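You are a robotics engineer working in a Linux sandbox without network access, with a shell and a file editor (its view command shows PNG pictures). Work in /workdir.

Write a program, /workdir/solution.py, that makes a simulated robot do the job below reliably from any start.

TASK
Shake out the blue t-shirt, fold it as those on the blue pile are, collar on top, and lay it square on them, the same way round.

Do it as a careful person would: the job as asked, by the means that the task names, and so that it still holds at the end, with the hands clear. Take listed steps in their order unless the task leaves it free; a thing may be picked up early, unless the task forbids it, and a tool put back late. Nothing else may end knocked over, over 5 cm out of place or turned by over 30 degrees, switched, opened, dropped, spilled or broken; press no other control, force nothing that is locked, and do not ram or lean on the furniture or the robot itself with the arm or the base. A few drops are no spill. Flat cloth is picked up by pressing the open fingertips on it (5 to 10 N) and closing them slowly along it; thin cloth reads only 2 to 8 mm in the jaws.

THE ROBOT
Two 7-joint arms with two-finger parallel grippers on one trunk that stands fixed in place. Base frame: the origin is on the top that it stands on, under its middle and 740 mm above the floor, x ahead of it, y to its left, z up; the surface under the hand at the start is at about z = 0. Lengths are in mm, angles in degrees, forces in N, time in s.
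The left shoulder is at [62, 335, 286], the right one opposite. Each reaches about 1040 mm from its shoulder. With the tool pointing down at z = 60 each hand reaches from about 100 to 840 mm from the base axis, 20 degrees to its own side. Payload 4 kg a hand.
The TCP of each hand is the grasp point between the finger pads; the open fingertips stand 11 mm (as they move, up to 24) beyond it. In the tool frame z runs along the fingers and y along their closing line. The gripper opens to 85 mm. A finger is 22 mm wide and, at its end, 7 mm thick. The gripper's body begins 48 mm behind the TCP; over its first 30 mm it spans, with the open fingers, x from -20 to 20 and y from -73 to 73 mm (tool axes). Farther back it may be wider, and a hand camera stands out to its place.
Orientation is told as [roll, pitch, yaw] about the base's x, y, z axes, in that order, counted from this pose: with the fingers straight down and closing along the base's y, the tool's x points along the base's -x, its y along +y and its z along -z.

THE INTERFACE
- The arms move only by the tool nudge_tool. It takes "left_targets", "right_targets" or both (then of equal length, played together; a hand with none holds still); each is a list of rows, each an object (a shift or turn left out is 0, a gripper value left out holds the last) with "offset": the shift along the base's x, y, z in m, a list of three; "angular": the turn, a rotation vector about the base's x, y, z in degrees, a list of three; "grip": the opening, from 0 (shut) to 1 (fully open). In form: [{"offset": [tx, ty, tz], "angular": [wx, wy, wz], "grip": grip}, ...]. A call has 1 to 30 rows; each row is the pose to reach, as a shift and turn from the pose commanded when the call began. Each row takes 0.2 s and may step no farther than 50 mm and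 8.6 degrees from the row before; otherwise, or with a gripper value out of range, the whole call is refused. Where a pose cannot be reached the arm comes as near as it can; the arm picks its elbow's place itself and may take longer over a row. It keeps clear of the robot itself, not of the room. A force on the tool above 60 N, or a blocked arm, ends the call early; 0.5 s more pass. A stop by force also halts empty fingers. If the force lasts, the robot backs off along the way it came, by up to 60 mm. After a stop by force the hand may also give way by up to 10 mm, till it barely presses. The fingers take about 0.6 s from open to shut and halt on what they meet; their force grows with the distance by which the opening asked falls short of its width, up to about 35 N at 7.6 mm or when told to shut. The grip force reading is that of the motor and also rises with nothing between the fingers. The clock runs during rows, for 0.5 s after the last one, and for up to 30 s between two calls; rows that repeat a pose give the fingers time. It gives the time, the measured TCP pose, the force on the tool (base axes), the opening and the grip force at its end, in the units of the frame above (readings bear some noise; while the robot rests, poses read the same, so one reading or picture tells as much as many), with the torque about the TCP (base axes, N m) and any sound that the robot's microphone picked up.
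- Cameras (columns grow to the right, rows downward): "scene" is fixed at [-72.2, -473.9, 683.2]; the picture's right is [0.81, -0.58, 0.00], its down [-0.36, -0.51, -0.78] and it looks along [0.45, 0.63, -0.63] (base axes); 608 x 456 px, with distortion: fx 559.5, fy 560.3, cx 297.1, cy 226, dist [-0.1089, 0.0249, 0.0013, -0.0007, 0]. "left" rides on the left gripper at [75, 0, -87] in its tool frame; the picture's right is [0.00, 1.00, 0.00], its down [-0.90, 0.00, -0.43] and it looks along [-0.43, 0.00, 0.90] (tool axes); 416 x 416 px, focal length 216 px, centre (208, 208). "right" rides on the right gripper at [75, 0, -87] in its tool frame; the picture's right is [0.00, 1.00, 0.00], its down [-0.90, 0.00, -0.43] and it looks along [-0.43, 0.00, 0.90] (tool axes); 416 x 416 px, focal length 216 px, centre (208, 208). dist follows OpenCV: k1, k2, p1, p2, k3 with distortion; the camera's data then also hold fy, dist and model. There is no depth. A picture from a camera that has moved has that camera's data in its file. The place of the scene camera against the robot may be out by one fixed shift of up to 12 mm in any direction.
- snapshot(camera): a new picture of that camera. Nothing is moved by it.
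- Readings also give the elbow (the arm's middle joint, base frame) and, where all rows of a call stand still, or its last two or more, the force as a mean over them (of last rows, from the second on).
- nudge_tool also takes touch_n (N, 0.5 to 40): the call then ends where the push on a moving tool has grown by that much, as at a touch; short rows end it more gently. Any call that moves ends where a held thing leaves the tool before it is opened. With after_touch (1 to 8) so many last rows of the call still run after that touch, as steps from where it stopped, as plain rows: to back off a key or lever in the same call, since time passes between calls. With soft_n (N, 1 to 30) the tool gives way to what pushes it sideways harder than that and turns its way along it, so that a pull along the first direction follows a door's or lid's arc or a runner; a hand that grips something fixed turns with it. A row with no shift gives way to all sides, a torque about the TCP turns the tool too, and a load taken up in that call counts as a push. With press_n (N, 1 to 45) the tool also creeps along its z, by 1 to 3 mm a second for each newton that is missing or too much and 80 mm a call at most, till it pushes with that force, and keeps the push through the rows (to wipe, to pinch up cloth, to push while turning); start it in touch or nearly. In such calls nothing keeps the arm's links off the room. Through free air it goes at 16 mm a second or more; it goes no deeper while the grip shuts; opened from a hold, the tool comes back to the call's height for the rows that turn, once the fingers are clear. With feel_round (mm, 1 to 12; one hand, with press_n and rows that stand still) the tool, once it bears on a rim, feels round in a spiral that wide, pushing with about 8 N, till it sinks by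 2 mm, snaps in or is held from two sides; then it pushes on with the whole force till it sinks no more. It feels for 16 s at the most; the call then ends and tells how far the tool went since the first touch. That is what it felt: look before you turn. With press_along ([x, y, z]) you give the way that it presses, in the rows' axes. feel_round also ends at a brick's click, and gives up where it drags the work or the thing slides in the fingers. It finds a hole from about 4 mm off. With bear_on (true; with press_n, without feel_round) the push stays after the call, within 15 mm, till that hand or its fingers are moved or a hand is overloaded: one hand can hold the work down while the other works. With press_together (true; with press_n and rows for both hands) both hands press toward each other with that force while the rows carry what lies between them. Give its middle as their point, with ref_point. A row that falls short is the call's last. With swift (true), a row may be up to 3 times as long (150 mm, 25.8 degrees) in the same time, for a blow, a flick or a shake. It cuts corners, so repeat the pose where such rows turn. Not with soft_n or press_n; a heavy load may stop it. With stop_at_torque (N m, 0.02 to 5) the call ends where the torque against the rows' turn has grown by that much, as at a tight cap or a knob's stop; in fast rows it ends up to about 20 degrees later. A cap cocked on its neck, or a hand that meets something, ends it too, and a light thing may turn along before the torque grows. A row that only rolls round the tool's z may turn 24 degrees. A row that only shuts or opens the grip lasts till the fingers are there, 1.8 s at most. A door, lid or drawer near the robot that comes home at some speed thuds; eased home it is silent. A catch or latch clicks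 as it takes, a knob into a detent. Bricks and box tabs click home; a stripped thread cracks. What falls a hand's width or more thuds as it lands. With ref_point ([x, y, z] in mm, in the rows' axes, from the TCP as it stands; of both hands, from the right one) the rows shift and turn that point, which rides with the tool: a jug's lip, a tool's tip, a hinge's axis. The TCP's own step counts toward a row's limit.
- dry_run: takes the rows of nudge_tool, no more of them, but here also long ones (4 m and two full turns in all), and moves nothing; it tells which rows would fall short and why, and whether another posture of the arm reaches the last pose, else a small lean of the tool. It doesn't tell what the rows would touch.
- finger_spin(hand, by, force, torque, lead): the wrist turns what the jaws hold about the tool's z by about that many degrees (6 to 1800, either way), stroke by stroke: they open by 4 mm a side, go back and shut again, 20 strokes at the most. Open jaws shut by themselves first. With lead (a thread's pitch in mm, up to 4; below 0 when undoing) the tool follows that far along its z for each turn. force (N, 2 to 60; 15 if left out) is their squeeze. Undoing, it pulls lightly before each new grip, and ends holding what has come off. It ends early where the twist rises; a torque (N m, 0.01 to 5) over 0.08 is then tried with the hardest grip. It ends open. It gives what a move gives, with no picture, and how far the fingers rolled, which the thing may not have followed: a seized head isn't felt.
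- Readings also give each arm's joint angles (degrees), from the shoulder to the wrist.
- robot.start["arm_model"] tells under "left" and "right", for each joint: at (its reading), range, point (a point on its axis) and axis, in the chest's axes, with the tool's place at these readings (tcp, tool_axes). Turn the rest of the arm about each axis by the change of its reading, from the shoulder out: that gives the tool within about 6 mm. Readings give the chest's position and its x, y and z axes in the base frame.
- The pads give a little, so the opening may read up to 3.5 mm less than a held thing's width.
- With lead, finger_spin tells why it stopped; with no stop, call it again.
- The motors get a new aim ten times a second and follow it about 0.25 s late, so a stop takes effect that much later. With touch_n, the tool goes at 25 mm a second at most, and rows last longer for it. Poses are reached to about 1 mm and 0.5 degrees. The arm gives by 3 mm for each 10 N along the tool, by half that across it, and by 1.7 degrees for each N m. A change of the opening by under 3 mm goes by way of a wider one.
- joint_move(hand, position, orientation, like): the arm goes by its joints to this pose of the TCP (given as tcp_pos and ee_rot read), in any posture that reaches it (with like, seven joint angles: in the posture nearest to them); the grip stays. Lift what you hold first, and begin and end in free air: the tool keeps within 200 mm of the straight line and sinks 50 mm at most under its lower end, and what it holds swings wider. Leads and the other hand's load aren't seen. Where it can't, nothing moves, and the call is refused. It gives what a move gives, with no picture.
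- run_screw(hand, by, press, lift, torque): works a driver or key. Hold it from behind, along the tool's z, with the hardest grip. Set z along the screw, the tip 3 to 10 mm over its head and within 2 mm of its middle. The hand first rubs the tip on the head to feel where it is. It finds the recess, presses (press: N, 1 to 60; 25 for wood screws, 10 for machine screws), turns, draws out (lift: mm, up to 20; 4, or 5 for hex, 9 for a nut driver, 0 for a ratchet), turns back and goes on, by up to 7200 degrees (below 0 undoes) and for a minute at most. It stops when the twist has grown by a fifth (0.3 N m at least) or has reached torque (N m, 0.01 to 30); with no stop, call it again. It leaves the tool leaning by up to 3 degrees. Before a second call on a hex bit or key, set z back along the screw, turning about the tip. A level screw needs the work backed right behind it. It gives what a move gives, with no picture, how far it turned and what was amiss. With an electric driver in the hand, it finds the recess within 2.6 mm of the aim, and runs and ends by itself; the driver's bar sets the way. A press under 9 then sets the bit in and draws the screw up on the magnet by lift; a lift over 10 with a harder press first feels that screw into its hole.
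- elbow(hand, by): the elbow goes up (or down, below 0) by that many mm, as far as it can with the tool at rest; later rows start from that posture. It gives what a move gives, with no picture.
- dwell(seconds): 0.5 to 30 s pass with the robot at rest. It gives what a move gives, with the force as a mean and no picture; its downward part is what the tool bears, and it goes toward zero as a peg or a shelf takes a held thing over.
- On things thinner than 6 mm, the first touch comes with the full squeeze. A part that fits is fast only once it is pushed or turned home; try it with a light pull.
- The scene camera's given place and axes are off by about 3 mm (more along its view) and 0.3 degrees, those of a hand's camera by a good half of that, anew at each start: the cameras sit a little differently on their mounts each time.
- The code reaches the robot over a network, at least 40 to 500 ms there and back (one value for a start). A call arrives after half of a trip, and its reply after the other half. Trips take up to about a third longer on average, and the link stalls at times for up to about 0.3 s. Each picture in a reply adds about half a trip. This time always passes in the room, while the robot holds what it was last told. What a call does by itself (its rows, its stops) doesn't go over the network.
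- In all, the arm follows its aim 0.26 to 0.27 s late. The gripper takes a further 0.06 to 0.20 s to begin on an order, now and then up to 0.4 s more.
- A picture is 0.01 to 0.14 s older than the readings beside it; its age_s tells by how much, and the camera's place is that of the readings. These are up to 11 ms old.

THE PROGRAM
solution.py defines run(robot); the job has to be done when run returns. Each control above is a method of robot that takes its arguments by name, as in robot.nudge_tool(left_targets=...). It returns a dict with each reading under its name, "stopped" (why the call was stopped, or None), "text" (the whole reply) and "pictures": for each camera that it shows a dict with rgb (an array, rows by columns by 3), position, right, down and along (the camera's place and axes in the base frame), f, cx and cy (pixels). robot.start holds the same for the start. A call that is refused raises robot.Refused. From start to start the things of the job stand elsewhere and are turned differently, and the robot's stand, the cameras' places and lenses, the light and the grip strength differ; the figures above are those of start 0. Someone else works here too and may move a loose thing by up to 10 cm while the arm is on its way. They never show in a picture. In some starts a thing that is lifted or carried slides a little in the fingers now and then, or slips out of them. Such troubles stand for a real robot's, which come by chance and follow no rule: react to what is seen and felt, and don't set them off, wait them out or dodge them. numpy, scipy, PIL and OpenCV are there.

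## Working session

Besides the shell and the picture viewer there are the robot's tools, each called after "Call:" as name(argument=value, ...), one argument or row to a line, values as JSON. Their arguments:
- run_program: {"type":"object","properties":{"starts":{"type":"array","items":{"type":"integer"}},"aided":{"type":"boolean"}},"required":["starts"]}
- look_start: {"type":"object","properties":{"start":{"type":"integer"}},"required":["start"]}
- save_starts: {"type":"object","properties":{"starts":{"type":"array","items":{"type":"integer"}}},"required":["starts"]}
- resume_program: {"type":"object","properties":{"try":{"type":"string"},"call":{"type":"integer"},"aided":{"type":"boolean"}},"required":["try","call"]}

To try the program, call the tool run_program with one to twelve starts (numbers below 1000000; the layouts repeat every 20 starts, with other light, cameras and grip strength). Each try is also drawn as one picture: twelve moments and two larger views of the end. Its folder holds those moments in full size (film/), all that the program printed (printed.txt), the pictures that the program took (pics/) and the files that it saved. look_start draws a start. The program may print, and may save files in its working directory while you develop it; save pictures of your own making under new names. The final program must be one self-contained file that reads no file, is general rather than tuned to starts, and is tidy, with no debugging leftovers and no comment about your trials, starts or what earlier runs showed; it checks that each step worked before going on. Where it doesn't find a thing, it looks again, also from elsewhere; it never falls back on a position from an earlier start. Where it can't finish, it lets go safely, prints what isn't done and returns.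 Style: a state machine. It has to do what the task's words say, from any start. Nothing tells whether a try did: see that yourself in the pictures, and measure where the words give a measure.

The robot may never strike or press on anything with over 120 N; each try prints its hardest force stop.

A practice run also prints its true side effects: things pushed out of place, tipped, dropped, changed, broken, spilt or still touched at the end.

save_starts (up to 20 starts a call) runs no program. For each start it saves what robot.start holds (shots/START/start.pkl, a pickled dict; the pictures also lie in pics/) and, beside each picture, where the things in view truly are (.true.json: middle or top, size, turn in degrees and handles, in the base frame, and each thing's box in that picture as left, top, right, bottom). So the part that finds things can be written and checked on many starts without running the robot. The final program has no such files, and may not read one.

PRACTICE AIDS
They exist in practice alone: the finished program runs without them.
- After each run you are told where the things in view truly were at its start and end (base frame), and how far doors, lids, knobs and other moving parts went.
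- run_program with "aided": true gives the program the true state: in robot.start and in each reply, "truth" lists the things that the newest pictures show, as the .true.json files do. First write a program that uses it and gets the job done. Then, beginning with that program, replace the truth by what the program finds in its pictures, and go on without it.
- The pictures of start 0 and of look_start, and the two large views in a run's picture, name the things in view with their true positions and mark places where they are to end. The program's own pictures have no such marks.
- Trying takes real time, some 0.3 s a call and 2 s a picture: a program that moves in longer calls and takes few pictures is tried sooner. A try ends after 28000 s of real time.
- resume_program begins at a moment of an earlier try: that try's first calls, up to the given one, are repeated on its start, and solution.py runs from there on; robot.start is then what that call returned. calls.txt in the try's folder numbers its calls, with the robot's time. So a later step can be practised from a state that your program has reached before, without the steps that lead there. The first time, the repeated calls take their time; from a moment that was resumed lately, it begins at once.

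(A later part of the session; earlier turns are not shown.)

```bash
cd /workdir; cat src/p0_head.py src/p1_motion.py
```

```text
"""Shake out the t-shirt, fold it like those on the pile and lay it on them.

Lengths are in mm and angles in degrees, in the base frame.
"""
import itertools

import cv2
import numpy as np
from scipy.spatial.transform import Rotation

cv2.setNumThreads(1)

HANDS = ('left', 'right')
SIDE = {'left': 1, 'right': -1}


def other(hand):
    return 'right' if hand == 'left' else 'left'


def length(v):
    return float(np.linalg.norm(v))


def unit(v):
    return np.asarray(v, float) / (length(v) + 1e-9)


def perp(v):
    return np.array([-v[1], v[0]])


def heading(v):
    return float(np.degrees(np.arctan2(v[1], v[0])))


def direction(angle):
    return np.array([np.cos(np.radians(angle)), np.sin(np.radians(angle))])


def wrap(angle, period=360):
    return (angle + period / 2) % period - period / 2


# ---------------------------------------------------------------- moving
# A pose is [x, y, z of the fingertips, lean toward x, lean toward y, yaw].

TIP = 23.0
TOOL_AT_HOME = np.diag([-1.0, 1.0, -1.0])
UPPER_ARM, FOREARM = 421.0, 314.0

# Balls (x, y, z, radius) that cover a hand, in its tool frame, and the robot's middle pole.
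HAND_BALLS = np.array([
    [0, 18, 0, 16], [0, -18, 0, 16], [0, 34, -45, 28], [0, -34, -45, 28], [0, 28, -85, 36],
    [0, -28, -85, 36], [0, 0, -130, 44], [82, 0, -95, 26], [-48, 0, -135, 24], [52, 22, -185, 26],
    [52, -22, -185, 26], [0, 0, -180, 46], [0, 0, -240, 48], [0, 0, -310, 58]], float)
POLE_BALLS = np.array([[0, 0, z, 22] for z in range(120, 900, 40)]
                      + [[x, y, 102, 19] for x in (-60, 35, 64) for y in (-13, 13)]
                      + [[0, 0, 30, 46], [0, 0, 80, 46]], float)
LEANS = np.array([lean for lean in itertools.product(range(-50, 51, 10), repeat=2) if length(lean) < 52])


class Mishap(Exception):
    """A step did not go as planned."""


def orientation(pose):
    lean = np.stack([-pose[..., 4], pose[..., 3], 0 * pose[..., 3]], -1)
    return (Rotation.from_rotvec(lean, degrees=True)
            * Rotation.from_rotvec(pose[..., 5:] * [0, 0, 1], degrees=True))


def tcp(pose):
    return pose[..., :3] + orientation(pose).apply([0, 0, TIP])


def gaps(first, second):
    """The least gap between each set of balls in first and each set in second."""
    a, b = first.reshape(-1, 4).astype(np.float32), second.reshape(-1, 4).astype(np.float32)
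    square = (a[:, :3] ** 2).sum(1)[:, None] + (b[:, :3] ** 2).sum(1) - 2 * a[:, :3] @ b[:, :3].T
    gap = np.sqrt(np.maximum(square, 0)) - a[:, 3:] - b[:, 3]
    return gap.reshape(len(first), first.shape[1], -1).min(1).reshape(len(first), len(second), -1).min(2)


def arm_balls(hand, poses, wall):
    """Balls that cover an arm, elbow up, at each pose, the room that it has there and how awkward it is."""
    axes = orientation(poses).as_matrix() @ TOOL_AT_HOME
    tool = tcp(poses)[:, None] + np.einsum('nij,kj->nki', axes, HAND_BALLS[:, :3])
    shoulder, wrist = np.array([60.0, SIDE[hand] * 332, 286]), tool[:, -1]
    span = np.linalg.norm(wrist - shoulder, axis=1, keepdims=True)
    out = (wrist - shoulder) / span
    up = [0, 0, 1] - out * out[:, 2:]
    up /= np.linalg.norm(up, axis=1, keepdims=True) + 1e-9
    along = np.clip((UPPER_ARM ** 2 - FOREARM ** 2 + span ** 2) / (2 * span), -UPPER_ARM, UPPER_ARM)
    elbow = shoulder + out * along + up * np.sqrt(UPPER_ARM ** 2 - along ** 2)
    links = ([wrist + (elbow - wrist) * t for t in (0.25, 0.5, 0.75, 1)]
             + [elbow + (shoulder - elbow) * t for t in (0.2, 0.4, 0.6, 0.8, 1)]
             + [0 * elbow + shoulder - [0, 0, drop] for drop in (86, 166, 246)])
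    centres = np.concatenate([tool, np.stack(links, 1)], 1)
    radii = np.r_[HAND_BALLS[:, 3], 52, 52, 52, 64, [58] * 5, [50] * 3]
    balls = np.concatenate([centres, np.broadcast_to(radii[:, None], centres.shape[:2] + (1,))], 2)
    bend = np.degrees(np.arccos(np.clip(((wrist - elbow) * axes[:, :, 2]).sum(1) / FOREARM, -1, 1)))
    roll = 180 + SIDE[hand] * (np.degrees(np.arctan2(out[:, 1], out[:, 0])) - poses[:, 5])
    tool_balls = balls[:, :len(HAND_BALLS)]
    room = np.min([span[:, 0] - 252, 722 - span[:, 0], 3 * (115 - bend), 195 - roll, roll + 185,
                   wall - (centres[..., 0] + radii).max(1),
                   (tool_balls[:, 2:, 2] - tool_balls[:, 2:, 3]).min(1) + 10,
                   gaps(balls, POLE_BALLS[None])[:, 0], gaps(tool_balls, balls[:1, -4:])[:, 0]], 0)
    curl = np.degrees(np.arctan2((np.cross(wrist - elbow, axes[:, :, 2]) * np.cross(up, out)).sum(1),
                                 ((wrist - elbow) * axes[:, :, 2]).sum(1)))
    twist = SIDE[hand] * (poses[:, 5] - np.degrees(np.arctan2(*(poses[:, :2] - shoulder[:2]).T[::-1])))
    strain = np.maximum([(8 - curl) / 16, (120 - wrist[:, 0]) / 50, (300 - span[:, 0]) / 40, (twist - 285) / 15], 0)
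    return balls, room, (strain ** 2).sum(0)


def tightness(room):
    return np.maximum(22 - room, 0) / 10 + np.maximum(6 - room, 0)


class Route:
    """A list of poses for both hands, with its cost and the least room along it."""

    def __init__(self, start, wall):
        self.last, self.wall = dict(start), wall
        self.steps, self.cost, self.room = [], 0.0, np.inf

    def add(self, spots, level=False):
        """Go on to spots, each hand leaning so as to have room.

        A spot is x, y, z, yaw and, if it has one, the lean that is wished for. With level,
        a hand departs from that lean only about the line along which its fingers close.
        """
        choices = []
        for hand in HANDS:
            poses, cost = self.last[hand][None], np.zeros(1)
            if hand in spots:
                x, y, z, yaw, *wish = spots[hand]
                wish = np.array(wish or (0, 0))
                leans = wish + np.outer(range(-49, 50, 7), direction(yaw)) if level else LEANS
                poses = np.c_[np.tile([x, y, z], (len(leans), 1)), leans, np.full(len(leans), yaw)]
                change = 0 if level else ((leans - self.last[hand][3:5]) ** 2).sum(1)
                cost = (((leans - wish) ** 2).sum(1) + change) / 25 ** 2
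            balls, room, strain = arm_balls(hand, poses, self.wall)
            if hand in spots:
                cost = cost + tightness(room) + strain
            else:
                room = np.full(1, np.inf)
            keep = np.argsort(cost)[:28]
            choices.append((poses[keep], balls[keep], room[keep], cost[keep]))
        left, right = choices
        between = gaps(left[1], right[1]) - 8
        total = left[3][:, None] + right[3] + tightness(between)
        i, j = np.unravel_index(np.argmin(total), total.shape)
        self.last = {'left': left[0][i], 'right': right[0][j]}
        self.steps.append({hand: self.last[hand] for hand in spots})
        self.cost += total[i, j]
        self.room = min(self.room, left[2][i], right[2][j], between[i, j])
        return self

    def extend(self, way):
        for spots in way:
            self.add(spots)
        return self


class Arms:
    """Moves both hands and keeps their poses."""

    def __init__(self, robot):
        self.robot = robot
        self.wall = np.inf
        self.pose = {hand: np.zeros(6) for hand in HANDS}
        self.read(robot.start)

    def read(self, reply):
        self.reply = reply
        for hand in HANDS:
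            turn = Rotation.from_euler('xyz', reply[hand + '_ee_rot'], degrees=True)
            up = turn.apply([0, 0, 1])
            lean = unit(up[:2]) * np.degrees(np.arccos(np.clip(up[2], -1, 1)))
            yaw = heading((orientation(np.r_[0, 0, 0, lean, 0]).inv() * turn).apply([1, 0, 0]))
            before = self.pose[hand][5]
            self.pose[hand] = np.r_[reply[hand + '_tcp_pos'] - TIP * up, lean, before + wrap(yaw - before)]

    def holds(self, hand):
        return 0.8 < self.reply[hand + '_opening'] < 24

    def play(self, rows, grips=None, may_stop=False, **options):
        """One call. rows is a list of {hand: pose}, grips a list of openings in mm."""
        targets = {}
        for hand in rows[0]:
            poses = np.array([row[hand] for row in rows])
            shifts = (tcp(poses) - tcp(self.pose[hand])) / 1000
            turns = (orientation(poses) * orientation(self.pose[hand]).inv()).as_rotvec(degrees=True)
            targets[hand + '_targets'] = [
                {'offset': shift.tolist(), 'angular': turn.tolist(),
                 **({} if grips is None else {'grip': min(1.0, float(grips[k]) / 85)})}
                for k, (shift, turn) in enumerate(zip(shifts, turns))]
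        self.read(self.robot.nudge_tool(**targets, **options))
        stopped = self.reply['stopped']
        if stopped and not (may_stop and 'as much as was asked' in stopped):
            raise Mishap(stopped)
        if not stopped and 'press_n' not in options:
            for hand, pose in rows[-1].items():
                miss = length(self.pose[hand][:3] - pose[:3])
                if miss > 20:
                    raise Mishap(f'the {hand} hand fell short by {miss:.0f} mm')
                if options.get('swift') and miss < 10:
                    self.pose[hand] = pose.copy()
        return bool(stopped)

    def move(self, steps, opening=None, stride=44.0, **options):
        """Go through steps, each {hand: pose}, in short rows. True if a touch ended it."""
        hands = [hand for hand in HANDS if any(hand in step for step in steps)]
        rows, now = [], {hand: self.pose[hand] for hand in hands}
        for step in steps:
            change = {hand: step.get(hand, now[hand]) - now[hand] for hand in hands}
            count = int(max(max(length(c[:3]) / stride, length(c[3:]) / 7.0) for c in change.values())) + 1
            rows += [{hand: now[hand] + change[hand] * (k + 1) / count for hand in hands} for k in range(count)]
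            now = rows[-1]
        while rows:
            turned = [max(length((row[hand] - self.pose[hand])[3:]) for hand in hands) for row in rows[:30]]
            count = next((k for k, angle in enumerate(turned) if angle > 160), len(turned))
            if self.play(rows[:count], None if opening is None else [opening] * count, **options):
                return True
            rows = rows[count:]
        return False

    def shifted(self, hands, shift):
        return {hand: self.pose[hand] + np.r_[shift, 0, 0, 0] for hand in hands}

    def room_along(self, steps):
        """The least room on the way through steps, beyond what is lacking at its two ends."""
        now, poses = dict(self.pose), {hand: [] for hand in HANDS}
        for step in steps:
            for hand in HANDS:
                poses[hand].append(np.linspace(now[hand], step.get(hand, now[hand]), 7))
            now.update(step)
        (left, left_room), (right, right_room) = (arm_balls(h, np.vstack(poses[h]), self.wall)[:2] for h in HANDS)
        rooms = np.array([left_room, right_room, [gaps(a[None], b[None])[0, 0] - 8 for a, b in zip(left, right)]])
        return (rooms - np.minimum(np.minimum(rooms[:, :1], rooms[:, -1:]) - 10, 0)).min()

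    def travel(self, goal, opening=None, then=()):
        """Take empty hands to goal by a way with room for both arms, and on through then."""
        ways = [[goal]]
        aside = {hand: parked(hand) for hand in goal}
        for hand in goal:
            rest = {h: pose for h, pose in goal.items() if h != hand}
            ways += [[{hand: goal[hand]}, rest], [{hand: aside[hand], **rest}, goal]]
            ways += [[{hand: np.r_[(self.pose[hand] + goal[hand])[:3] / 2 + [shift, 0, 60], 0, 0, goal[hand][5]]},
                      goal] for shift in (90, -90)]
        ways.append([aside, goal])
        rooms = []
        for way in ways:
            rooms.append(self.room_along(way))
            if rooms[-1] > 8:
                break
        self.move([step for step in ways[int(np.argmax(rooms))] if step] + list(then), opening)

    def travel_if_possible(self, goal):
        try:
            self.travel(goal)
        except Mishap:
            pass

    def turned_over(self, hand):
        joints = self.reply[hand + '_joint angles']
        return abs(joints[4]) > 80 or joints[5] < 0

    def unwind(self, hand, alone=False):
        """Bring an empty, raised arm that has wound itself up back to an easy posture.

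        A wrist that has turned over is turned back where it is nearly straight, with the other hand parked.
        """
        joints = self.reply[hand + '_joint angles']
        if self.turned_over(hand):
            if alone:
                return
            self.travel_if_possible({other(hand): parked(other(hand))})
            goal, like = np.array([335.0, -60 * SIDE[hand], 160, -16, 24 * SIDE[hand], 0]), [52, 17, 0, 125, 0, 10, 135]
        elif abs(joints[0]) > 65 or not -95 < joints[2] < 25 or joints[6] < 0:
            goal, like = np.array([240.0, 250 * SIDE[hand], 400, 0, 0, 0]), [0, 0, -25, 88, 0, 95, 140]
        else:
            return
        self.travel_if_possible({hand: goal})
        try:
            reply = self.robot.joint_move(hand=hand, position=tcp(goal).tolist(), like=like,
                                          orientation=orientation(goal).as_euler('xyz', degrees=True).tolist())
        except self.robot.Refused:
            return
        self.pose[hand][5] = 0
        self.read(reply)


def parked(hand):
    return np.array([390.0, SIDE[hand] * 490, 330, 0, 0, SIDE[hand] * 50])
```

```bash
cd /workdir; cat src/p2_vision.py
```

```text
# ---------------------------------------------------------------- seeing

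CELL = 2.0
ORIGIN = np.array([-180.0, -580.0])
GRID_X, GRID_Y = np.meshgrid(np.arange(ORIGIN[0], 760, CELL),
                             np.arange(ORIGIN[1], 700, CELL), indexing='ij')

# The part of a hand camera's picture that the open fingers leave free.
PAST_FINGERS = cv2.fillPoly(np.zeros((416, 416), np.uint8), [np.array(
    [[1, 1], [414, 1], [414, 280], [345, 255], [320, 230], [274, 230], [274, 332],
     [141, 332], [141, 230], [95, 230], [70, 255], [1, 280]])], 1)

# The flat shirt: u across from its middle, v down from the tips of the collar.
TOP_EDGE = np.array([[0, 12], [30, 10], [51, 0], [135, 44], [242, 120]])
HEM = np.array([155.0, 428.0])
SIDE_FOLD = 89.0        # u of the side folds at the collar's end
TAPER = 0.028           # how they run inward toward the hem
HALF_FOLD = 214.0       # v of the fold across
FOLDED = np.array([210.0, 180.0])
DOT_SPACING = 57.0
DOTS_TO_MIDDLE = 50.0


def disc(radius):
    size = 2 * int(round(radius / CELL)) + 1
    return cv2.getStructuringElement(cv2.MORPH_ELLIPSE, (size, size))


def lookup(field, points):
    """The values of a gridded field at points given in mm."""
    index = ((points - ORIGIN) / CELL + 0.5).astype(np.intp)
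    return field[np.clip(index[..., 0], 0, field.shape[0] - 1),
                 np.clip(index[..., 1], 0, field.shape[1] - 1)]


def paint(polygon):
    corners = np.round((np.asarray(polygon) - ORIGIN) / CELL * 8)[:, ::-1].astype(np.int32)
    return cv2.fillPoly(np.zeros(GRID_X.shape, np.uint8), [corners], 1, shift=3)


def signed_distance(mask):
    """The distance to the edge of a mask, below 0 inside it."""
    outside = cv2.distanceTransform(1 - mask, cv2.DIST_L2, 5)
    inside = cv2.distanceTransform(mask, cv2.DIST_L2, 5)
    return (outside - inside + mask - 0.5) * CELL


def resample(polygon, count):
    closed = np.vstack([polygon, polygon[:1]])
    run = np.r_[0, np.cumsum(np.linalg.norm(np.diff(closed, axis=0), axis=1))]
    at = np.linspace(0, run[-1], count, endpoint=False)
    return np.c_[np.interp(at, run, closed[:, 0]), np.interp(at, run, closed[:, 1])]


def rectangle(centre, angle, size):
    along = direction(angle)
    return np.array([centre + along * size[0] * a / 2 + perp(along) * size[1] * b / 2
                     for a, b in ((1, 1), (1, -1), (-1, -1), (-1, 1))])


def refine(errors, figures, spread, rounds):
    """The least error near the given figures, and the figures that give it."""
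    random = np.random.default_rng(0)
    for k in range(rounds):
        tries = np.vstack([figures, figures + random.normal(size=(110, len(figures))) * spread * 0.72 ** k])
        found = errors(tries)
        figures = tries[np.argmin(found)]
    return float(found.min()), figures


class Plan:
    """Hand camera pictures laid onto one level plane, as seen from above."""

    def __init__(self, pictures, height):
        blue = np.ones(GRID_X.shape, bool)
        nearest = np.full(GRID_X.shape, np.inf)
        self.rgb = np.zeros(GRID_X.shape + (3,), np.uint8)
        for picture in pictures:
            x, y, z = picture['position']
            dx, dy = (GRID_X - x).astype(np.float32), (GRID_Y - y).astype(np.float32)
            right, down, along = (dx * float(a[0]) + dy * float(a[1]) + float((height - z) * a[2])
                                  for a in (picture['right'], picture['down'], picture['along']))
            scale = float(picture['f']) / np.maximum(along, 1)
            column = right * scale + float(picture['cx'] - 0.5)
            row = down * scale + float(picture['cy'] - 0.5)
            rgb = cv2.remap(self.balanced(picture['rgb']), column, row, cv2.INTER_LINEAR)
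            seen = cv2.remap(PAST_FINGERS, column, row, cv2.INTER_NEAREST) > 0
            blue &= (self.blueness(rgb) > 0.23) | ~seen
            distance = np.where(seen, np.hypot(dx, dy), np.inf)
            self.rgb[distance < nearest] = rgb[distance < nearest]
            nearest = np.minimum(nearest, distance)
        self.seen = np.isfinite(nearest)
        self.blue = cv2.morphologyEx((blue & self.seen).astype(np.uint8), cv2.MORPH_OPEN, disc(2))
        red, green = self.rgb[..., 0].astype(int), self.rgb[..., 1].astype(int)
        self.pale = (red > 110) & (self.blue == 0)
        orange = ((self.blueness(self.rgb) < -0.33) & (red > 1.35 * green)).astype(np.uint8)
        _, _, stats, centres = cv2.connectedComponentsWithStats(cv2.morphologyEx(orange, cv2.MORPH_OPEN, disc(6)))
        self.dots = [centre[::-1] * CELL + ORIGIN for centre, stat in zip(centres[1:], stats[1:])
                     if max(stat[2:4]) * CELL < 42]

    @staticmethod
    def balanced(rgb):
        """The picture, scaled so that the table, which is its brighter half, looks light grey."""
        pixels = rgb[PAST_FINGERS > 0]
        light = pixels.sum(1)
        table = np.median(pixels[light >= np.median(light)], 0)
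        return np.clip(rgb * (170 / np.maximum(table, 1)), 0, 255).astype(np.uint8)

    @staticmethod
    def blueness(rgb):
        soft = cv2.GaussianBlur(rgb.astype(np.float32), (0, 0), 0.7)
        return (soft[..., 2] - soft[..., 0]) / (soft[..., 2] + soft[..., 0] + 12)

    def cloth(self):
        """Blue cloth together with its print."""
        near_print = np.zeros(GRID_X.shape, bool)
        for x, y in self.dots:
            near_print |= (GRID_X - x) ** 2 + (GRID_Y - y) ** 2 < 55 ** 2
        bridged = cv2.morphologyEx(self.blue, cv2.MORPH_CLOSE, np.ones((51, 51), np.uint8))
        joined = cv2.morphologyEx(self.blue | bridged & near_print, cv2.MORPH_CLOSE, disc(2))
        outlines, _ = cv2.findContours(joined, cv2.RETR_EXTERNAL, cv2.CHAIN_APPROX_SIMPLE)
        return cv2.drawContours(np.zeros_like(joined), outlines, -1, 1, -1)

    def wall(self, beyond):
        """The x of the dark line where the table meets the wall."""
        light = np.log(cv2.GaussianBlur(self.rgb.sum(2).astype(np.float32), (0, 0), 1) + 10)
        usable = cv2.erode((self.seen & (self.blue == 0)).astype(np.uint8), disc(8)) > 0
        usable = (usable & (np.abs(GRID_Y - 80) < 330))[2:-2]
        drop = light[:-4] - light[4:]
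        xs = GRID_X[2:-2, 0]
        steps = np.array([np.median(d[u]) if x > beyond and u.sum() > 50 else 0
                          for x, d, u in zip(xs, drop, usable)])
        if steps.max() < 0.08:
            return None
        first = int(np.argmax(steps > 0.5 * steps.max()))
        return float(xs[first + np.argmax(steps[first:first + 5])])


class Shape:
    """The largest patch of a mask."""

    def __init__(self, mask):
        outlines, _ = cv2.findContours(mask, cv2.RETR_EXTERNAL, cv2.CHAIN_APPROX_NONE)
        self.area = 0.0
        if not outlines:
            return
        outline = max(outlines, key=cv2.contourArea)
        self.mask = cv2.drawContours(np.zeros_like(mask), [outline], 0, 1, -1)
        self.area = self.mask.sum() * CELL ** 2
        self.edge = outline[:, 0, ::-1] * CELL + ORIGIN
        self.centre = np.array([GRID_X[self.mask > 0].mean(), GRID_Y[self.mask > 0].mean()])
        self.distance = signed_distance(self.mask)
        self.hull = cv2.convexHull(self.edge.astype(np.float32))

    def corners(self, bluntest=130):
        """Outer corners as (place, inward direction, angle), the sharpest first."""
        back, ahead = (np.roll(self.edge, n, 0) - self.edge for n in (11, -11))
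        back /= np.linalg.norm(back, axis=1, keepdims=True) + 1e-9
        ahead /= np.linalg.norm(ahead, axis=1, keepdims=True) + 1e-9
        angles = np.degrees(np.arccos(np.clip((back * ahead).sum(1), -1, 1)))
        found = []
        for i in np.argsort(angles):
            if angles[i] > bluntest:
                break
            place, inward = self.edge[i], unit(back[i] + ahead[i])
            if (lookup(self.mask, place + 8 * inward) and all(length(place - f[0]) > 25 for f in found)
                    and cv2.pointPolygonTest(self.hull, tuple(place), True) < 15):
                found.append((place, inward, angles[i]))
        return found

    def outermost(self, toward, near=None, radius=np.inf):
        """The point of the edge that lies farthest in a direction."""
        edge = self.edge if near is None else self.edge[np.linalg.norm(self.edge - near, axis=1) < radius]
        if not len(edge):
            return None
        reach = edge @ toward
        return edge[reach > reach.max() - 3].mean(0)

    def end_corners(self, toward):
        """The corners of the end that lies toward a direction, by their side of it (1 or -1)."""
        return {sign: self.outermost(unit(toward + sign * perp(toward))) for sign in (1, -1)}

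    def has_square_end(self, toward):
        """Whether that end is as straight and as wide as the hem."""
        first, second = self.end_corners(toward).values()
        line = np.linspace(first, second, 20)
        inward = unit(perp(first - second))
        inside = [line[2:-2] + inward * depth for depth in (50, 100, 150)]
        return (abs(length(first - second) - 2 * HEM[0]) < 35 and np.abs(lookup(self.distance, line)).max() < 14
                and lookup(self.mask, np.array(inside)).mean() > 0.93)


class Match:
    """The best match of a flat part of the shirt with a shape.

    The figures are the place of the collar's middle and the heading from there to the hem.
    """

    def __init__(self, shape, rim, weights, inner, guesses):
        self.shape, self.rim, self.weights, self.inner = shape, rim, weights, inner
        self.error, figures = min((refine(self.errors, guess, [6, 6, 3], 8)
                                   for guess in guesses[np.argsort(self.errors(guesses))[:10:2]]), key=lambda r: r[0])
        self.origin, self.down = figures[:2], direction(figures[2])
        self.across = perp(self.down)
        self.axes = np.array([self.across, self.down])

    def errors(self, figures):
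        down = direction(figures[:, 2]).T[:, None]
        across = down[..., ::-1] * [-1, 1]
        rim, inner = (lookup(self.shape.distance, figures[:, None, :2] + p[:, :1] * across + p[:, 1:] * down)
                      for p in (self.rim, self.inner))
        return np.average(np.minimum(np.abs(rim), 16), 1, self.weights) + np.clip(inner, 0, 20).mean(1)

    def place(self, point):
        return self.origin + np.asarray(point) @ self.axes

    def own(self, places):
        return (places - self.origin) @ self.axes.T

    def top(self, u):
        """The v at which the cloth begins on a line down the shirt."""
        line = np.c_[np.full(80, u), np.arange(-40, 120, 2)]
        return line[np.argmax(lookup(self.shape.mask, self.place(line))), 1]

    def shortfall(self):
        """How far the cloth falls short of the flat outline, as pleats and tucks make it."""
        return np.maximum(lookup(self.shape.distance, self.place(self.rim)), 0).mean()


def seam(reach):
    """Points along the neck and the shoulders."""
    us = np.arange(-reach, reach + 1, 8)
    return np.c_[us, np.interp(np.abs(us), *TOP_EDGE.T)]


def match_collar(shape):
    """Match the neck and the shoulders."""
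    edge, rim = shape.edge[::2], seam(136)
    ahead = np.stack([np.roll(edge, -n, 0) for n in range(12, 45)], 1)
    ends = ahead[np.arange(len(edge)), np.argmax(np.linalg.norm(ahead - edge[:, None], axis=2) > 99, 1)]
    guesses = np.vstack([np.c_[(edge + ends) / 2, np.degrees(np.arctan2(*(ends - edge).T[::-1])) + turn]
                         for turn in (90, -90)])
    chest = np.array(list(itertools.product(range(-90, 91, 30), (50, 90, 130))))
    return Match(shape, rim, np.where(np.abs(rim[:, 0]) < 75, 3, 1), chest, guesses)


def match_body(shape, down=None, folded=(), hem=HEM[1]):
    """Match the shirt without its sleeves.

    down is the way from the collar to the hem, if that is roughly known, folded names the
    sides (1, -1) that are folded in, and hem is the shirt's length.
    """
    angles = range(0, 360, 6) if down is None else heading(down) + np.arange(-18, 19, 6)
    edges = [np.linspace([SIDE_FOLD + 2, 40], [SIDE_FOLD + 3 - TAPER * hem, hem - 15], 16) * [sign, 1] if sign in folded
             else np.linspace([sign * HEM[0], 215], [sign * HEM[0], hem - 15], 16) for sign in (-1, 1)]
    (low, high), neck = (edge[-1, 0] for edge in edges), seam(128)
    rim = np.vstack([neck[(neck[:, 0] > low) & (neck[:, 0] < high)], np.linspace([low, hem], [high, hem], 16), *edges])
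    inner = np.array(list(itertools.product(np.linspace(low + 20, high - 20, 5), np.linspace(60, hem - 20, 9))))
    guesses = np.array([[*(shape.centre - np.array([(low + high) / 2 + u, v]) @ [perp(direction(a)), direction(a)]), a]
                        for a in angles for u in (-20, 0, 20) for v in hem / 2 - np.array([30, 10, -10])])
    return Match(shape, rim, np.ones(len(rim)), inner, guesses)


class Stack:
    """A folded shirt seen from above: its middle and the heading of its collar."""

    def __init__(self, centre, angle):
        self.centre, self.angle = centre, angle

    def outline(self, margin=0.0):
        return rectangle(self.centre, self.angle, FOLDED + 2 * margin)


def find_stacks(plan):
    """The folded shirts that show their print, with the collar end beyond it."""
    chest = np.array(list(itertools.product(range(65, 120, 8), range(-70, 71, 10))))
    rim = resample(rectangle(np.zeros(2), 0, (66, 118)), 40)
    stacks = []
    for a, b in itertools.permutations(plan.dots, 2):
        middle, along = (a + b) / 2, unit(perp(b - a))
        axes = np.array([along, perp(along)])
        if (abs(length(b - a) - DOT_SPACING) < 9 and lookup(plan.pale, middle + rim @ axes).mean() > 0.7
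                and lookup(plan.blue, middle + chest @ axes).mean() > 0.75
                and lookup(plan.blue, middle - chest @ axes).mean() < 0.6):
            stacks.append(Stack(middle + DOTS_TO_MIDDLE * along, heading(along)))
    return stacks
```

```bash
cd /workdir; sed -n 1,360p src/p3_task.py
```

```text
# ---------------------------------------------------------------- planning

PILE_TOP = 42.0
SHOULDER = 120.0        # from the shirt's middle to where a shoulder is held
COLLAR_CLEAR = 115.0    # the least x of the collar at which the hands have room over it
FOLD_ORDER = (1, -1)    # of the two sides
BITE = 26.0             # from the cloth's edge to the inner finger
TIP_BITE = 18.0         # from a corner of the cloth to the middle of the fingers
JAWS = 30.0             # the opening with which a pinch begins
DRAG = 30.0             # how far the free end is drawn over the table in laying out
X_AXIS, Y_AXIS = np.eye(2)


class Grip:
    """A pinch: the spot where the fingers meet and the line along which they close.

    With sweep, closing points out over an edge: the inner finger keeps its place and the outer
    one, set lower by tilt, sweeps the edge to it. turns is the range of the left hand's yaw.
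    """

    def __init__(self, spot, closing, sweep=False, height=4.0, jaws=JAWS, tilt=0.0, turns=(-90, 300)):
        self.spot, self.closing, self.height, self.jaws, self.turns = spot, unit(closing), height, jaws, turns
        self.start = spot + self.closing * (jaws / 2 if sweep else 7)
        self.lean = tilt * self.closing
        self.sink = max((jaws - 10) / 2 * np.sin(np.radians(tilt)) - 3, 0)

    def yaws(self, hand, wall, play):
        """The yaws at which a hand has room for this pinch, the easiest first, with their costs."""
        found = []
        for offset, turns in itertools.product(play, range(-2, 3)):
            yaw = wrap(heading(self.closing) - 90, 180) + offset + 180 * turns
            if self.turns[0] < SIDE[hand] * yaw < self.turns[1]:
                poses = np.array([[*self.start, self.height, *(self.lean + lean * direction(yaw)), yaw]
                                  for lean in range(-49, 50, 7)])
                _, room, strain = arm_balls(hand, poses, wall)
                cost = tightness(room) + strain + (poses[:, 3:5] ** 2).sum(1) / 25 ** 2
                if room.max() > 2:
                    found.append((cost.min() + abs(offset) / 12 + abs(SIDE[hand] * yaw - 50) / 200, yaw))
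        return sorted(found)[:3]


class Hold:
    """A planned pinch of one hand or both, and the way on from it."""

    def __init__(self, grips, route):
        self.grips, self.cost = grips, route.cost
        self.down, self.onward = route.steps[0], route.steps[1:]
        self.yaws = {hand: pose[5] for hand, pose in self.down.items()}
        self.lean = max(length(pose[3:5]) for pose in self.down.values())


def line_heading(spots):
    """The heading from the right hand's spot to the left hand's."""
    return 90 + wrap(heading(spots['left'] - spots['right']) - 90)


def pair(middle, angle, width, height, yaws, lean=(0, 0)):
    """Spots of both hands on a line through middle that heads from the right hand to the left."""
    return {hand: (*(middle + direction(angle) * SIDE[hand] * width / 2), height, yaws[hand], *lean)
            for hand in HANDS}


def lift_way(spots, yaws, end):
    """The way from two pinched spots up to the spots in end."""
    def figures(places, height, turns):
        return np.r_[(places['left'] + places['right']) / 2, line_heading(places),
                     length(places['left'] - places['right']), [turns[hand] for hand in HANDS], height]
    first = figures(spots, 130, yaws) - [0, 0, 0, 10, 0, 0, 0]
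    last = figures({h: np.array(end[h][:2]) for h in HANDS}, end['left'][2], {h: end[h][3] for h in HANDS})
    steps = [first + (last - first) * np.r_[[part] * 6, min(1, 1.4 * part)] for part in np.linspace(0, 1, 5)]
    return [pair(k[:2], k[2], k[3], k[6], dict(zip(HANDS, k[4:6]))) for k in steps]


def fold_way(grips, yaws, point, outward, height, lean):
    """The way that turns the pinched spots over the line through point, square to outward.

    A hand that closes slantwise to that line turns as the cloth does, so as not to twist it.
    """
    way = []
    for slope in (25, 55, 90, 125, 155, 180):
        (run, rise), part = direction(slope), slope / 180
        spots = {}
        for hand, grip in grips.items():
            radius = (grip.spot - point) @ outward
            turn = 2 * wrap(heading(outward) - heading(grip.closing))
            spots[hand] = (*(grip.spot - outward * (radius * (1 - run) - 8 * part)),
                           0.85 * radius * rise + 6 + (height - 6) * part,
                           yaws[hand] + turn * (1 - run) / 2, *(-outward * lean * part))
        way.append(spots)
    return way


class Lay:
    """How cloth that hangs from both hands is drawn out on a surface at the height level.

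    Its free end comes to lie at tail, after it was drawn on by drag; the hands go toward ahead,
    with angle as the heading from the right one to the left.
    """
    CURVE = ((1.08, 0, 0), (0.98, 0, 0), (0.9, 0.09, 0.1), (0.83, 0.23, 0.2), (0.73, 0.39, 0.3),
             (0.49, 0.7, 0.4), (0.24, 0.9, 0.5), (0.085, 0.985, 0.65), (0.03, 1, 1))

    def __init__(self, tail, ahead, angle, hanging, drag, level=0.0):
        self.tail, self.ahead, self.angle, self.hanging = tail, ahead, angle, hanging
        self.drag, self.level = drag, level

    def way(self, width, yaws, lean=0.0):
        return [pair(self.tail + self.ahead * (run * self.hanging + (part - 1) * self.drag), self.angle, width,
                     self.level + rise * self.hanging, yaws, self.ahead * lean * part)
                for rise, run, part in self.CURVE]


class End:
    """The hem or the shoulders of a spread shirt, with a pinch for each side (1, -1) of it."""

    def __init__(self, name, grips, width, v):
        self.name, self.grips, self.width = name, grips, width
        self.hanging = HEM[1] - v - BITE + 4


def hem_end(shape, down):
    corners = shape.end_corners(down)
    if not 225 < length(corners[1] - corners[-1]) < 345:
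        return None
    grips = {sign: Grip(corner - sign * 12 * perp(down) - (BITE - 3) * down, down, True)
             for sign, corner in corners.items()}
    return End('hem', grips, 2 * HEM[0] - 34, 0)


def shoulder_end(match):
    for u in (SHOULDER, SHOULDER - 12, SHOULDER - 24):
        tops = {sign: match.top(sign * u) for sign in (1, -1)}
        grips = {sign: Grip(match.place([sign * u, top + BITE]), -match.down, True) for sign, top in tops.items()}
        if max(tops.values()) < 85 and all(lookup(match.shape.distance, grip.spot) < -6 for grip in grips.values()):
            return End('shoulders', grips, 2 * SHOULDER, np.interp(u, *TOP_EDGE.T))
    return None


class EndHold:
    """Both hands at one end of the shirt, to lift it, shake it over middle and lay it out anew."""

    def __init__(self, end, left_sign, lay, middle):
        self.end, self.width, self.lay, self.middle = end.name, end.width, lay, middle
        self.grips = {hand: end.grips[left_sign * SIDE[hand]] for hand in HANDS}
        self.spots = {hand: grip.spot for hand, grip in self.grips.items()}

    def turned(self, yaws):
        return {hand: yaws[hand] + self.lay.angle - line_heading(self.spots) for hand in HANDS}

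    def hang(self, width, yaws):
        return pair(self.middle, self.lay.angle, width, self.lay.hanging + 35, self.turned(yaws))

    def lift(self, yaws):
        width = min(self.width, length(self.spots['left'] - self.spots['right'])) - 10
        return lift_way(self.spots, yaws, self.hang(width, yaws))

    def draw(self, width, yaws):
        return self.lay.way(width, self.turned(yaws))

    def whole_way(self, _, yaws):
        return self.lift(yaws) + self.draw(self.width, yaws)


class Hands:
    """What the hands do to cloth."""

    def __init__(self, robot):
        self.arms = Arms(robot)
        self.holder = None

    def plan(self, choices, onward=None, play=()):
        """The easiest of the choices, each {hand: Grip}; onward(grips, yaws) gives the way on.

        Where there is no room for any, the fingers may close askew by one of the angles in play.
        """
        wall = self.arms.wall
        start = {hand: self.arms.pose[hand] if hand == self.holder else parked(hand) for hand in HANDS}
        for offsets in ((0,), (0, *play)):
            begun = []
            for grips in choices:
                for picks in itertools.product(*(grip.yaws(hand, wall, offsets) for hand, grip in grips.items())):
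                    yaws = {hand: yaw for hand, (_, yaw) in zip(grips, picks)}
                    route = Route(start, wall).add(
                        {hand: (*g.start, g.height, yaws[hand], *g.lean) for hand, g in grips.items()}, level=True)
                    route.cost += sum(cost for cost, _ in picks)
                    begun.append((route, grips, yaws))
            holds = []
            for route, grips, yaws in sorted(begun, key=lambda b: b[0].cost):
                for spots in onward(grips, yaws) if onward else ():
                    if route.room >= 0:
                        route.add(spots)
                if route.room >= 0:
                    holds.append(Hold(grips, route))
                if len(holds) == 3:
                    break
            if holds:
                return min(holds, key=lambda hold: hold.cost)
        return None

    def pinch(self, hold):
        """Press the open fingertips on the cloth and close them slowly along it."""
        arms, grips = self.arms, hold.grips
        jaws = max(grip.jaws for grip in grips.values())
        above, near = ({hand: pose + [0, 0, up, 0, 0, 0] for hand, pose in hold.down.items()} for up in (110, 5))
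        idle = {hand: parked(hand) for hand in HANDS if hand not in grips and hand != self.holder}
        arms.travel({**above, **idle}, jaws, [near])
        shut = np.r_[[0] * (3 if jaws <= JAWS else 7), np.linspace(0, 1, 7), 1]
        sweep = {hand: np.r_[grip.spot - grip.start + 0.6 * perp(grip.closing), -grip.sink, 0, 0, 0]
                 for hand, grip in grips.items()}
        arms.play([{hand: arms.pose[hand] + part * sweep[hand] for hand in grips} for part in shut],
                  jaws * (1 - shut), press_n=6, press_along=[0, 0, -1])
        self.check_hold(grips)

    def check_hold(self, hands=HANDS):
        for hand in hands:
            if not self.arms.holds(hand):
                raise Mishap(f'the {hand} hand has no cloth')

    def follow(self, way, **options):
        route = Route(self.arms.pose, self.arms.wall).extend(way)
        if route.room < -12:
            raise Mishap('the arms have no room for the move')
        return self.arms.move(route.steps, **options)

    def shake(self, hands):
        self.arms.play([self.arms.shifted(hands, [0, 0, -85 * part]) for part in (1, 0, 1, 0, 0)], swift=True)
        self.check_hold(hands)

    def stretch(self, spots):
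        """Move the hands apart toward spots till the cloth is taut, and give their distance then."""
        self.follow([spots], stride=15, touch_n=2.2, may_stop=True)
        self.check_hold()
        return length(self.arms.pose['left'][:3] - self.arms.pose['right'][:3])

    def draw(self, way):
        """Let the hanging cloth come to rest where way begins, and draw it out."""
        self.follow(way[:1], stride=35)
        self.follow(way[1:], stride=35)
        self.check_hold()

    def stroke_out(self, hands, ahead):
        """Open, and stroke the pinched edge out ahead on the way up."""
        arms = self.arms
        stroke = ((5, 0), (10, 0), (15, 0), (15, 0), (15, 0), (27, 1), (39, 3), (41, 18), (25, 55), (10, 92), (0, 130))
        for scale in (1, 0.5, 0):
            rows = [arms.shifted(hands, np.r_[ahead * on * scale, up]) for on, up in stroke]
            if arms.room_along(rows[7::3]) > 0:
                break
        arms.play(rows, np.minimum(np.arange(1, 12) * JAWS / 3 + 3, JAWS))

    def slip_out(self):
        """Open both hands a little and draw them back along their fingers, then up."""
        arms = self.arms
        backs = {hand: orientation(arms.pose[hand]).apply([0, 0, 1]) for hand in HANDS}
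        path = ((0, 0), (0, 0), (0, 0), (0, 0), (8, 0), (20, 0), (34, 2), (40, 25), (40, 60), (40, 100))
        for scale in (1, 0.5, 0):
            rows = [{hand: arms.pose[hand] + np.r_[backs[hand] * back * [scale, scale, 1] + [0, 0, up], 0, 0, 0]
                     for hand in HANDS} for back, up in path]
            if arms.room_along(rows[6::3]) > 0:
                break
        arms.play(rows, [12, 18, 20, 20, 20, 22, 26, JAWS, JAWS, JAWS])

    def release(self, hands):
        """Lower what the hands may hold, open them and lift them clear, as far as that can be done."""
        arms = self.arms
        for hand in hands:
            height = arms.pose[hand][2]
            low = min(height, 100) if arms.holds(hand) and not self.holder else height
            for level, opening in ((low, None), (low, 45), (max(low, 140), 45)):
                try:
                    arms.move([arms.shifted([hand], [0, 0, level - arms.pose[hand][2]])], opening)
                except (Mishap, arms.robot.Refused):
                    pass


# ---------------------------------------------------------------- the job

MOST_ROUNDS = 36
MOST_LAYS = 8           # before the shirt is taken up as a heap again
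MOST_TAKINGS = 2        # of the shirt back off the pile


class Job:
    """A state machine: each state does one step, checks it and returns the next state."""

    def __init__(self, robot):
        self.robot = robot
        self.hands = Hands(robot)
        self.arms = self.hands.arms
        self.pile = self.table = self.shape = self.body = None
        self.hold = self.end_hold = None
        self.held = None            # what the shirt was last laid down by: 'corners', 'hem' or 'shoulders'
        self.down = None            # the way from its collar to its hem that this should have given
        self.folds = None           # how many folds are made, once the folding has begun
        self.rounds = self.retries = self.drags = self.lays = self.flat_lays = self.takings = 0
        self.placed = False
        self.undone = 'the shirt is not folded and not on the pile'

    def run(self):
        state = self.prepare
        while state:
            try:
                state = state()
            except (Mishap, self.robot.Refused) as trouble:
                print(f'{state.__name__}: {trouble}')
                state = self.recover
        print(f'Not done: {self.undone}.' if self.undone else 'The folded shirt lies square on the pile.')

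    # -------- looking

    def pictures(self, hands, shift):
        poses = {hand: np.array([295.0 + shift[0], SIDE[hand] * 175 + shift[1], 455, 0, 0, 0]) for hand in hands}
        for hand in filter(self.arms.turned_over, hands):
            self.arms.unwind(hand, alone=len(hands) == 1)
        self.arms.travel(poses, 85)
        pictures = [self.robot.snapshot(camera=hand)['pictures'][hand] for hand in hands]
        for hand in hands:
            self.arms.unwind(hand, alone=len(hands) == 1)
        return pictures

    def beside_pile(self):
        return Shape(self.table.cloth() & (1 - paint(self.pile.outline(24))))

    def look(self, hands=HANDS, shift=(0, 0)):
        """Find the wall, the pile and the shirt from above. True if the shirt is seen beside the pile."""
        pictures = self.pictures(hands, shift)
        self.table, top = Plan(pictures, 3), Plan(pictures, PILE_TOP - 3)
        stacks = find_stacks(top)
        if self.pile:
            stacks = [s for s in stacks if length(s.centre - self.pile.centre) < 125
                      and abs(wrap(s.angle - self.pile.angle)) < 35 and self.beside_pile().area > 20000]
        if stacks:
            self.pile = min(stacks, key=lambda s: lookup(top.blue, resample(s.outline(22), 80)).mean())
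        if self.pile and np.isinf(self.arms.wall):
            self.arms.wall = self.table.wall(self.pile.outline(15)[:, 0].max()) or np.inf
        if np.isinf(self.arms.wall):
            return False
        self.shape = self.beside_pile()
        return self.shape.area > 11000

    def find_shirt(self):
        return any(self.look(shift=shift) for shift in ((0, 0), (-70, 120), (-40, -130), (60, 40)))

    def pile_edge(self):
        return max(self.pile.outline()[:, 1].max(), -230.0)

    def off_pile(self, spot):
        return cv2.pointPolygonTest(self.pile.outline().astype(np.float32), tuple(spot), True) < -36

    def face_up(self):
        return (self.table.pale & (self.shape.distance < -6)).sum() * CELL ** 2 > 2000

    # -------- choosing the next step

    def prepare(self):
        for hand in HANDS:
            self.arms.unwind(hand)
        return self.survey if self.folds is None else self.review

    def survey(self):
        self.rounds, self.folds = self.rounds + 1, None
```

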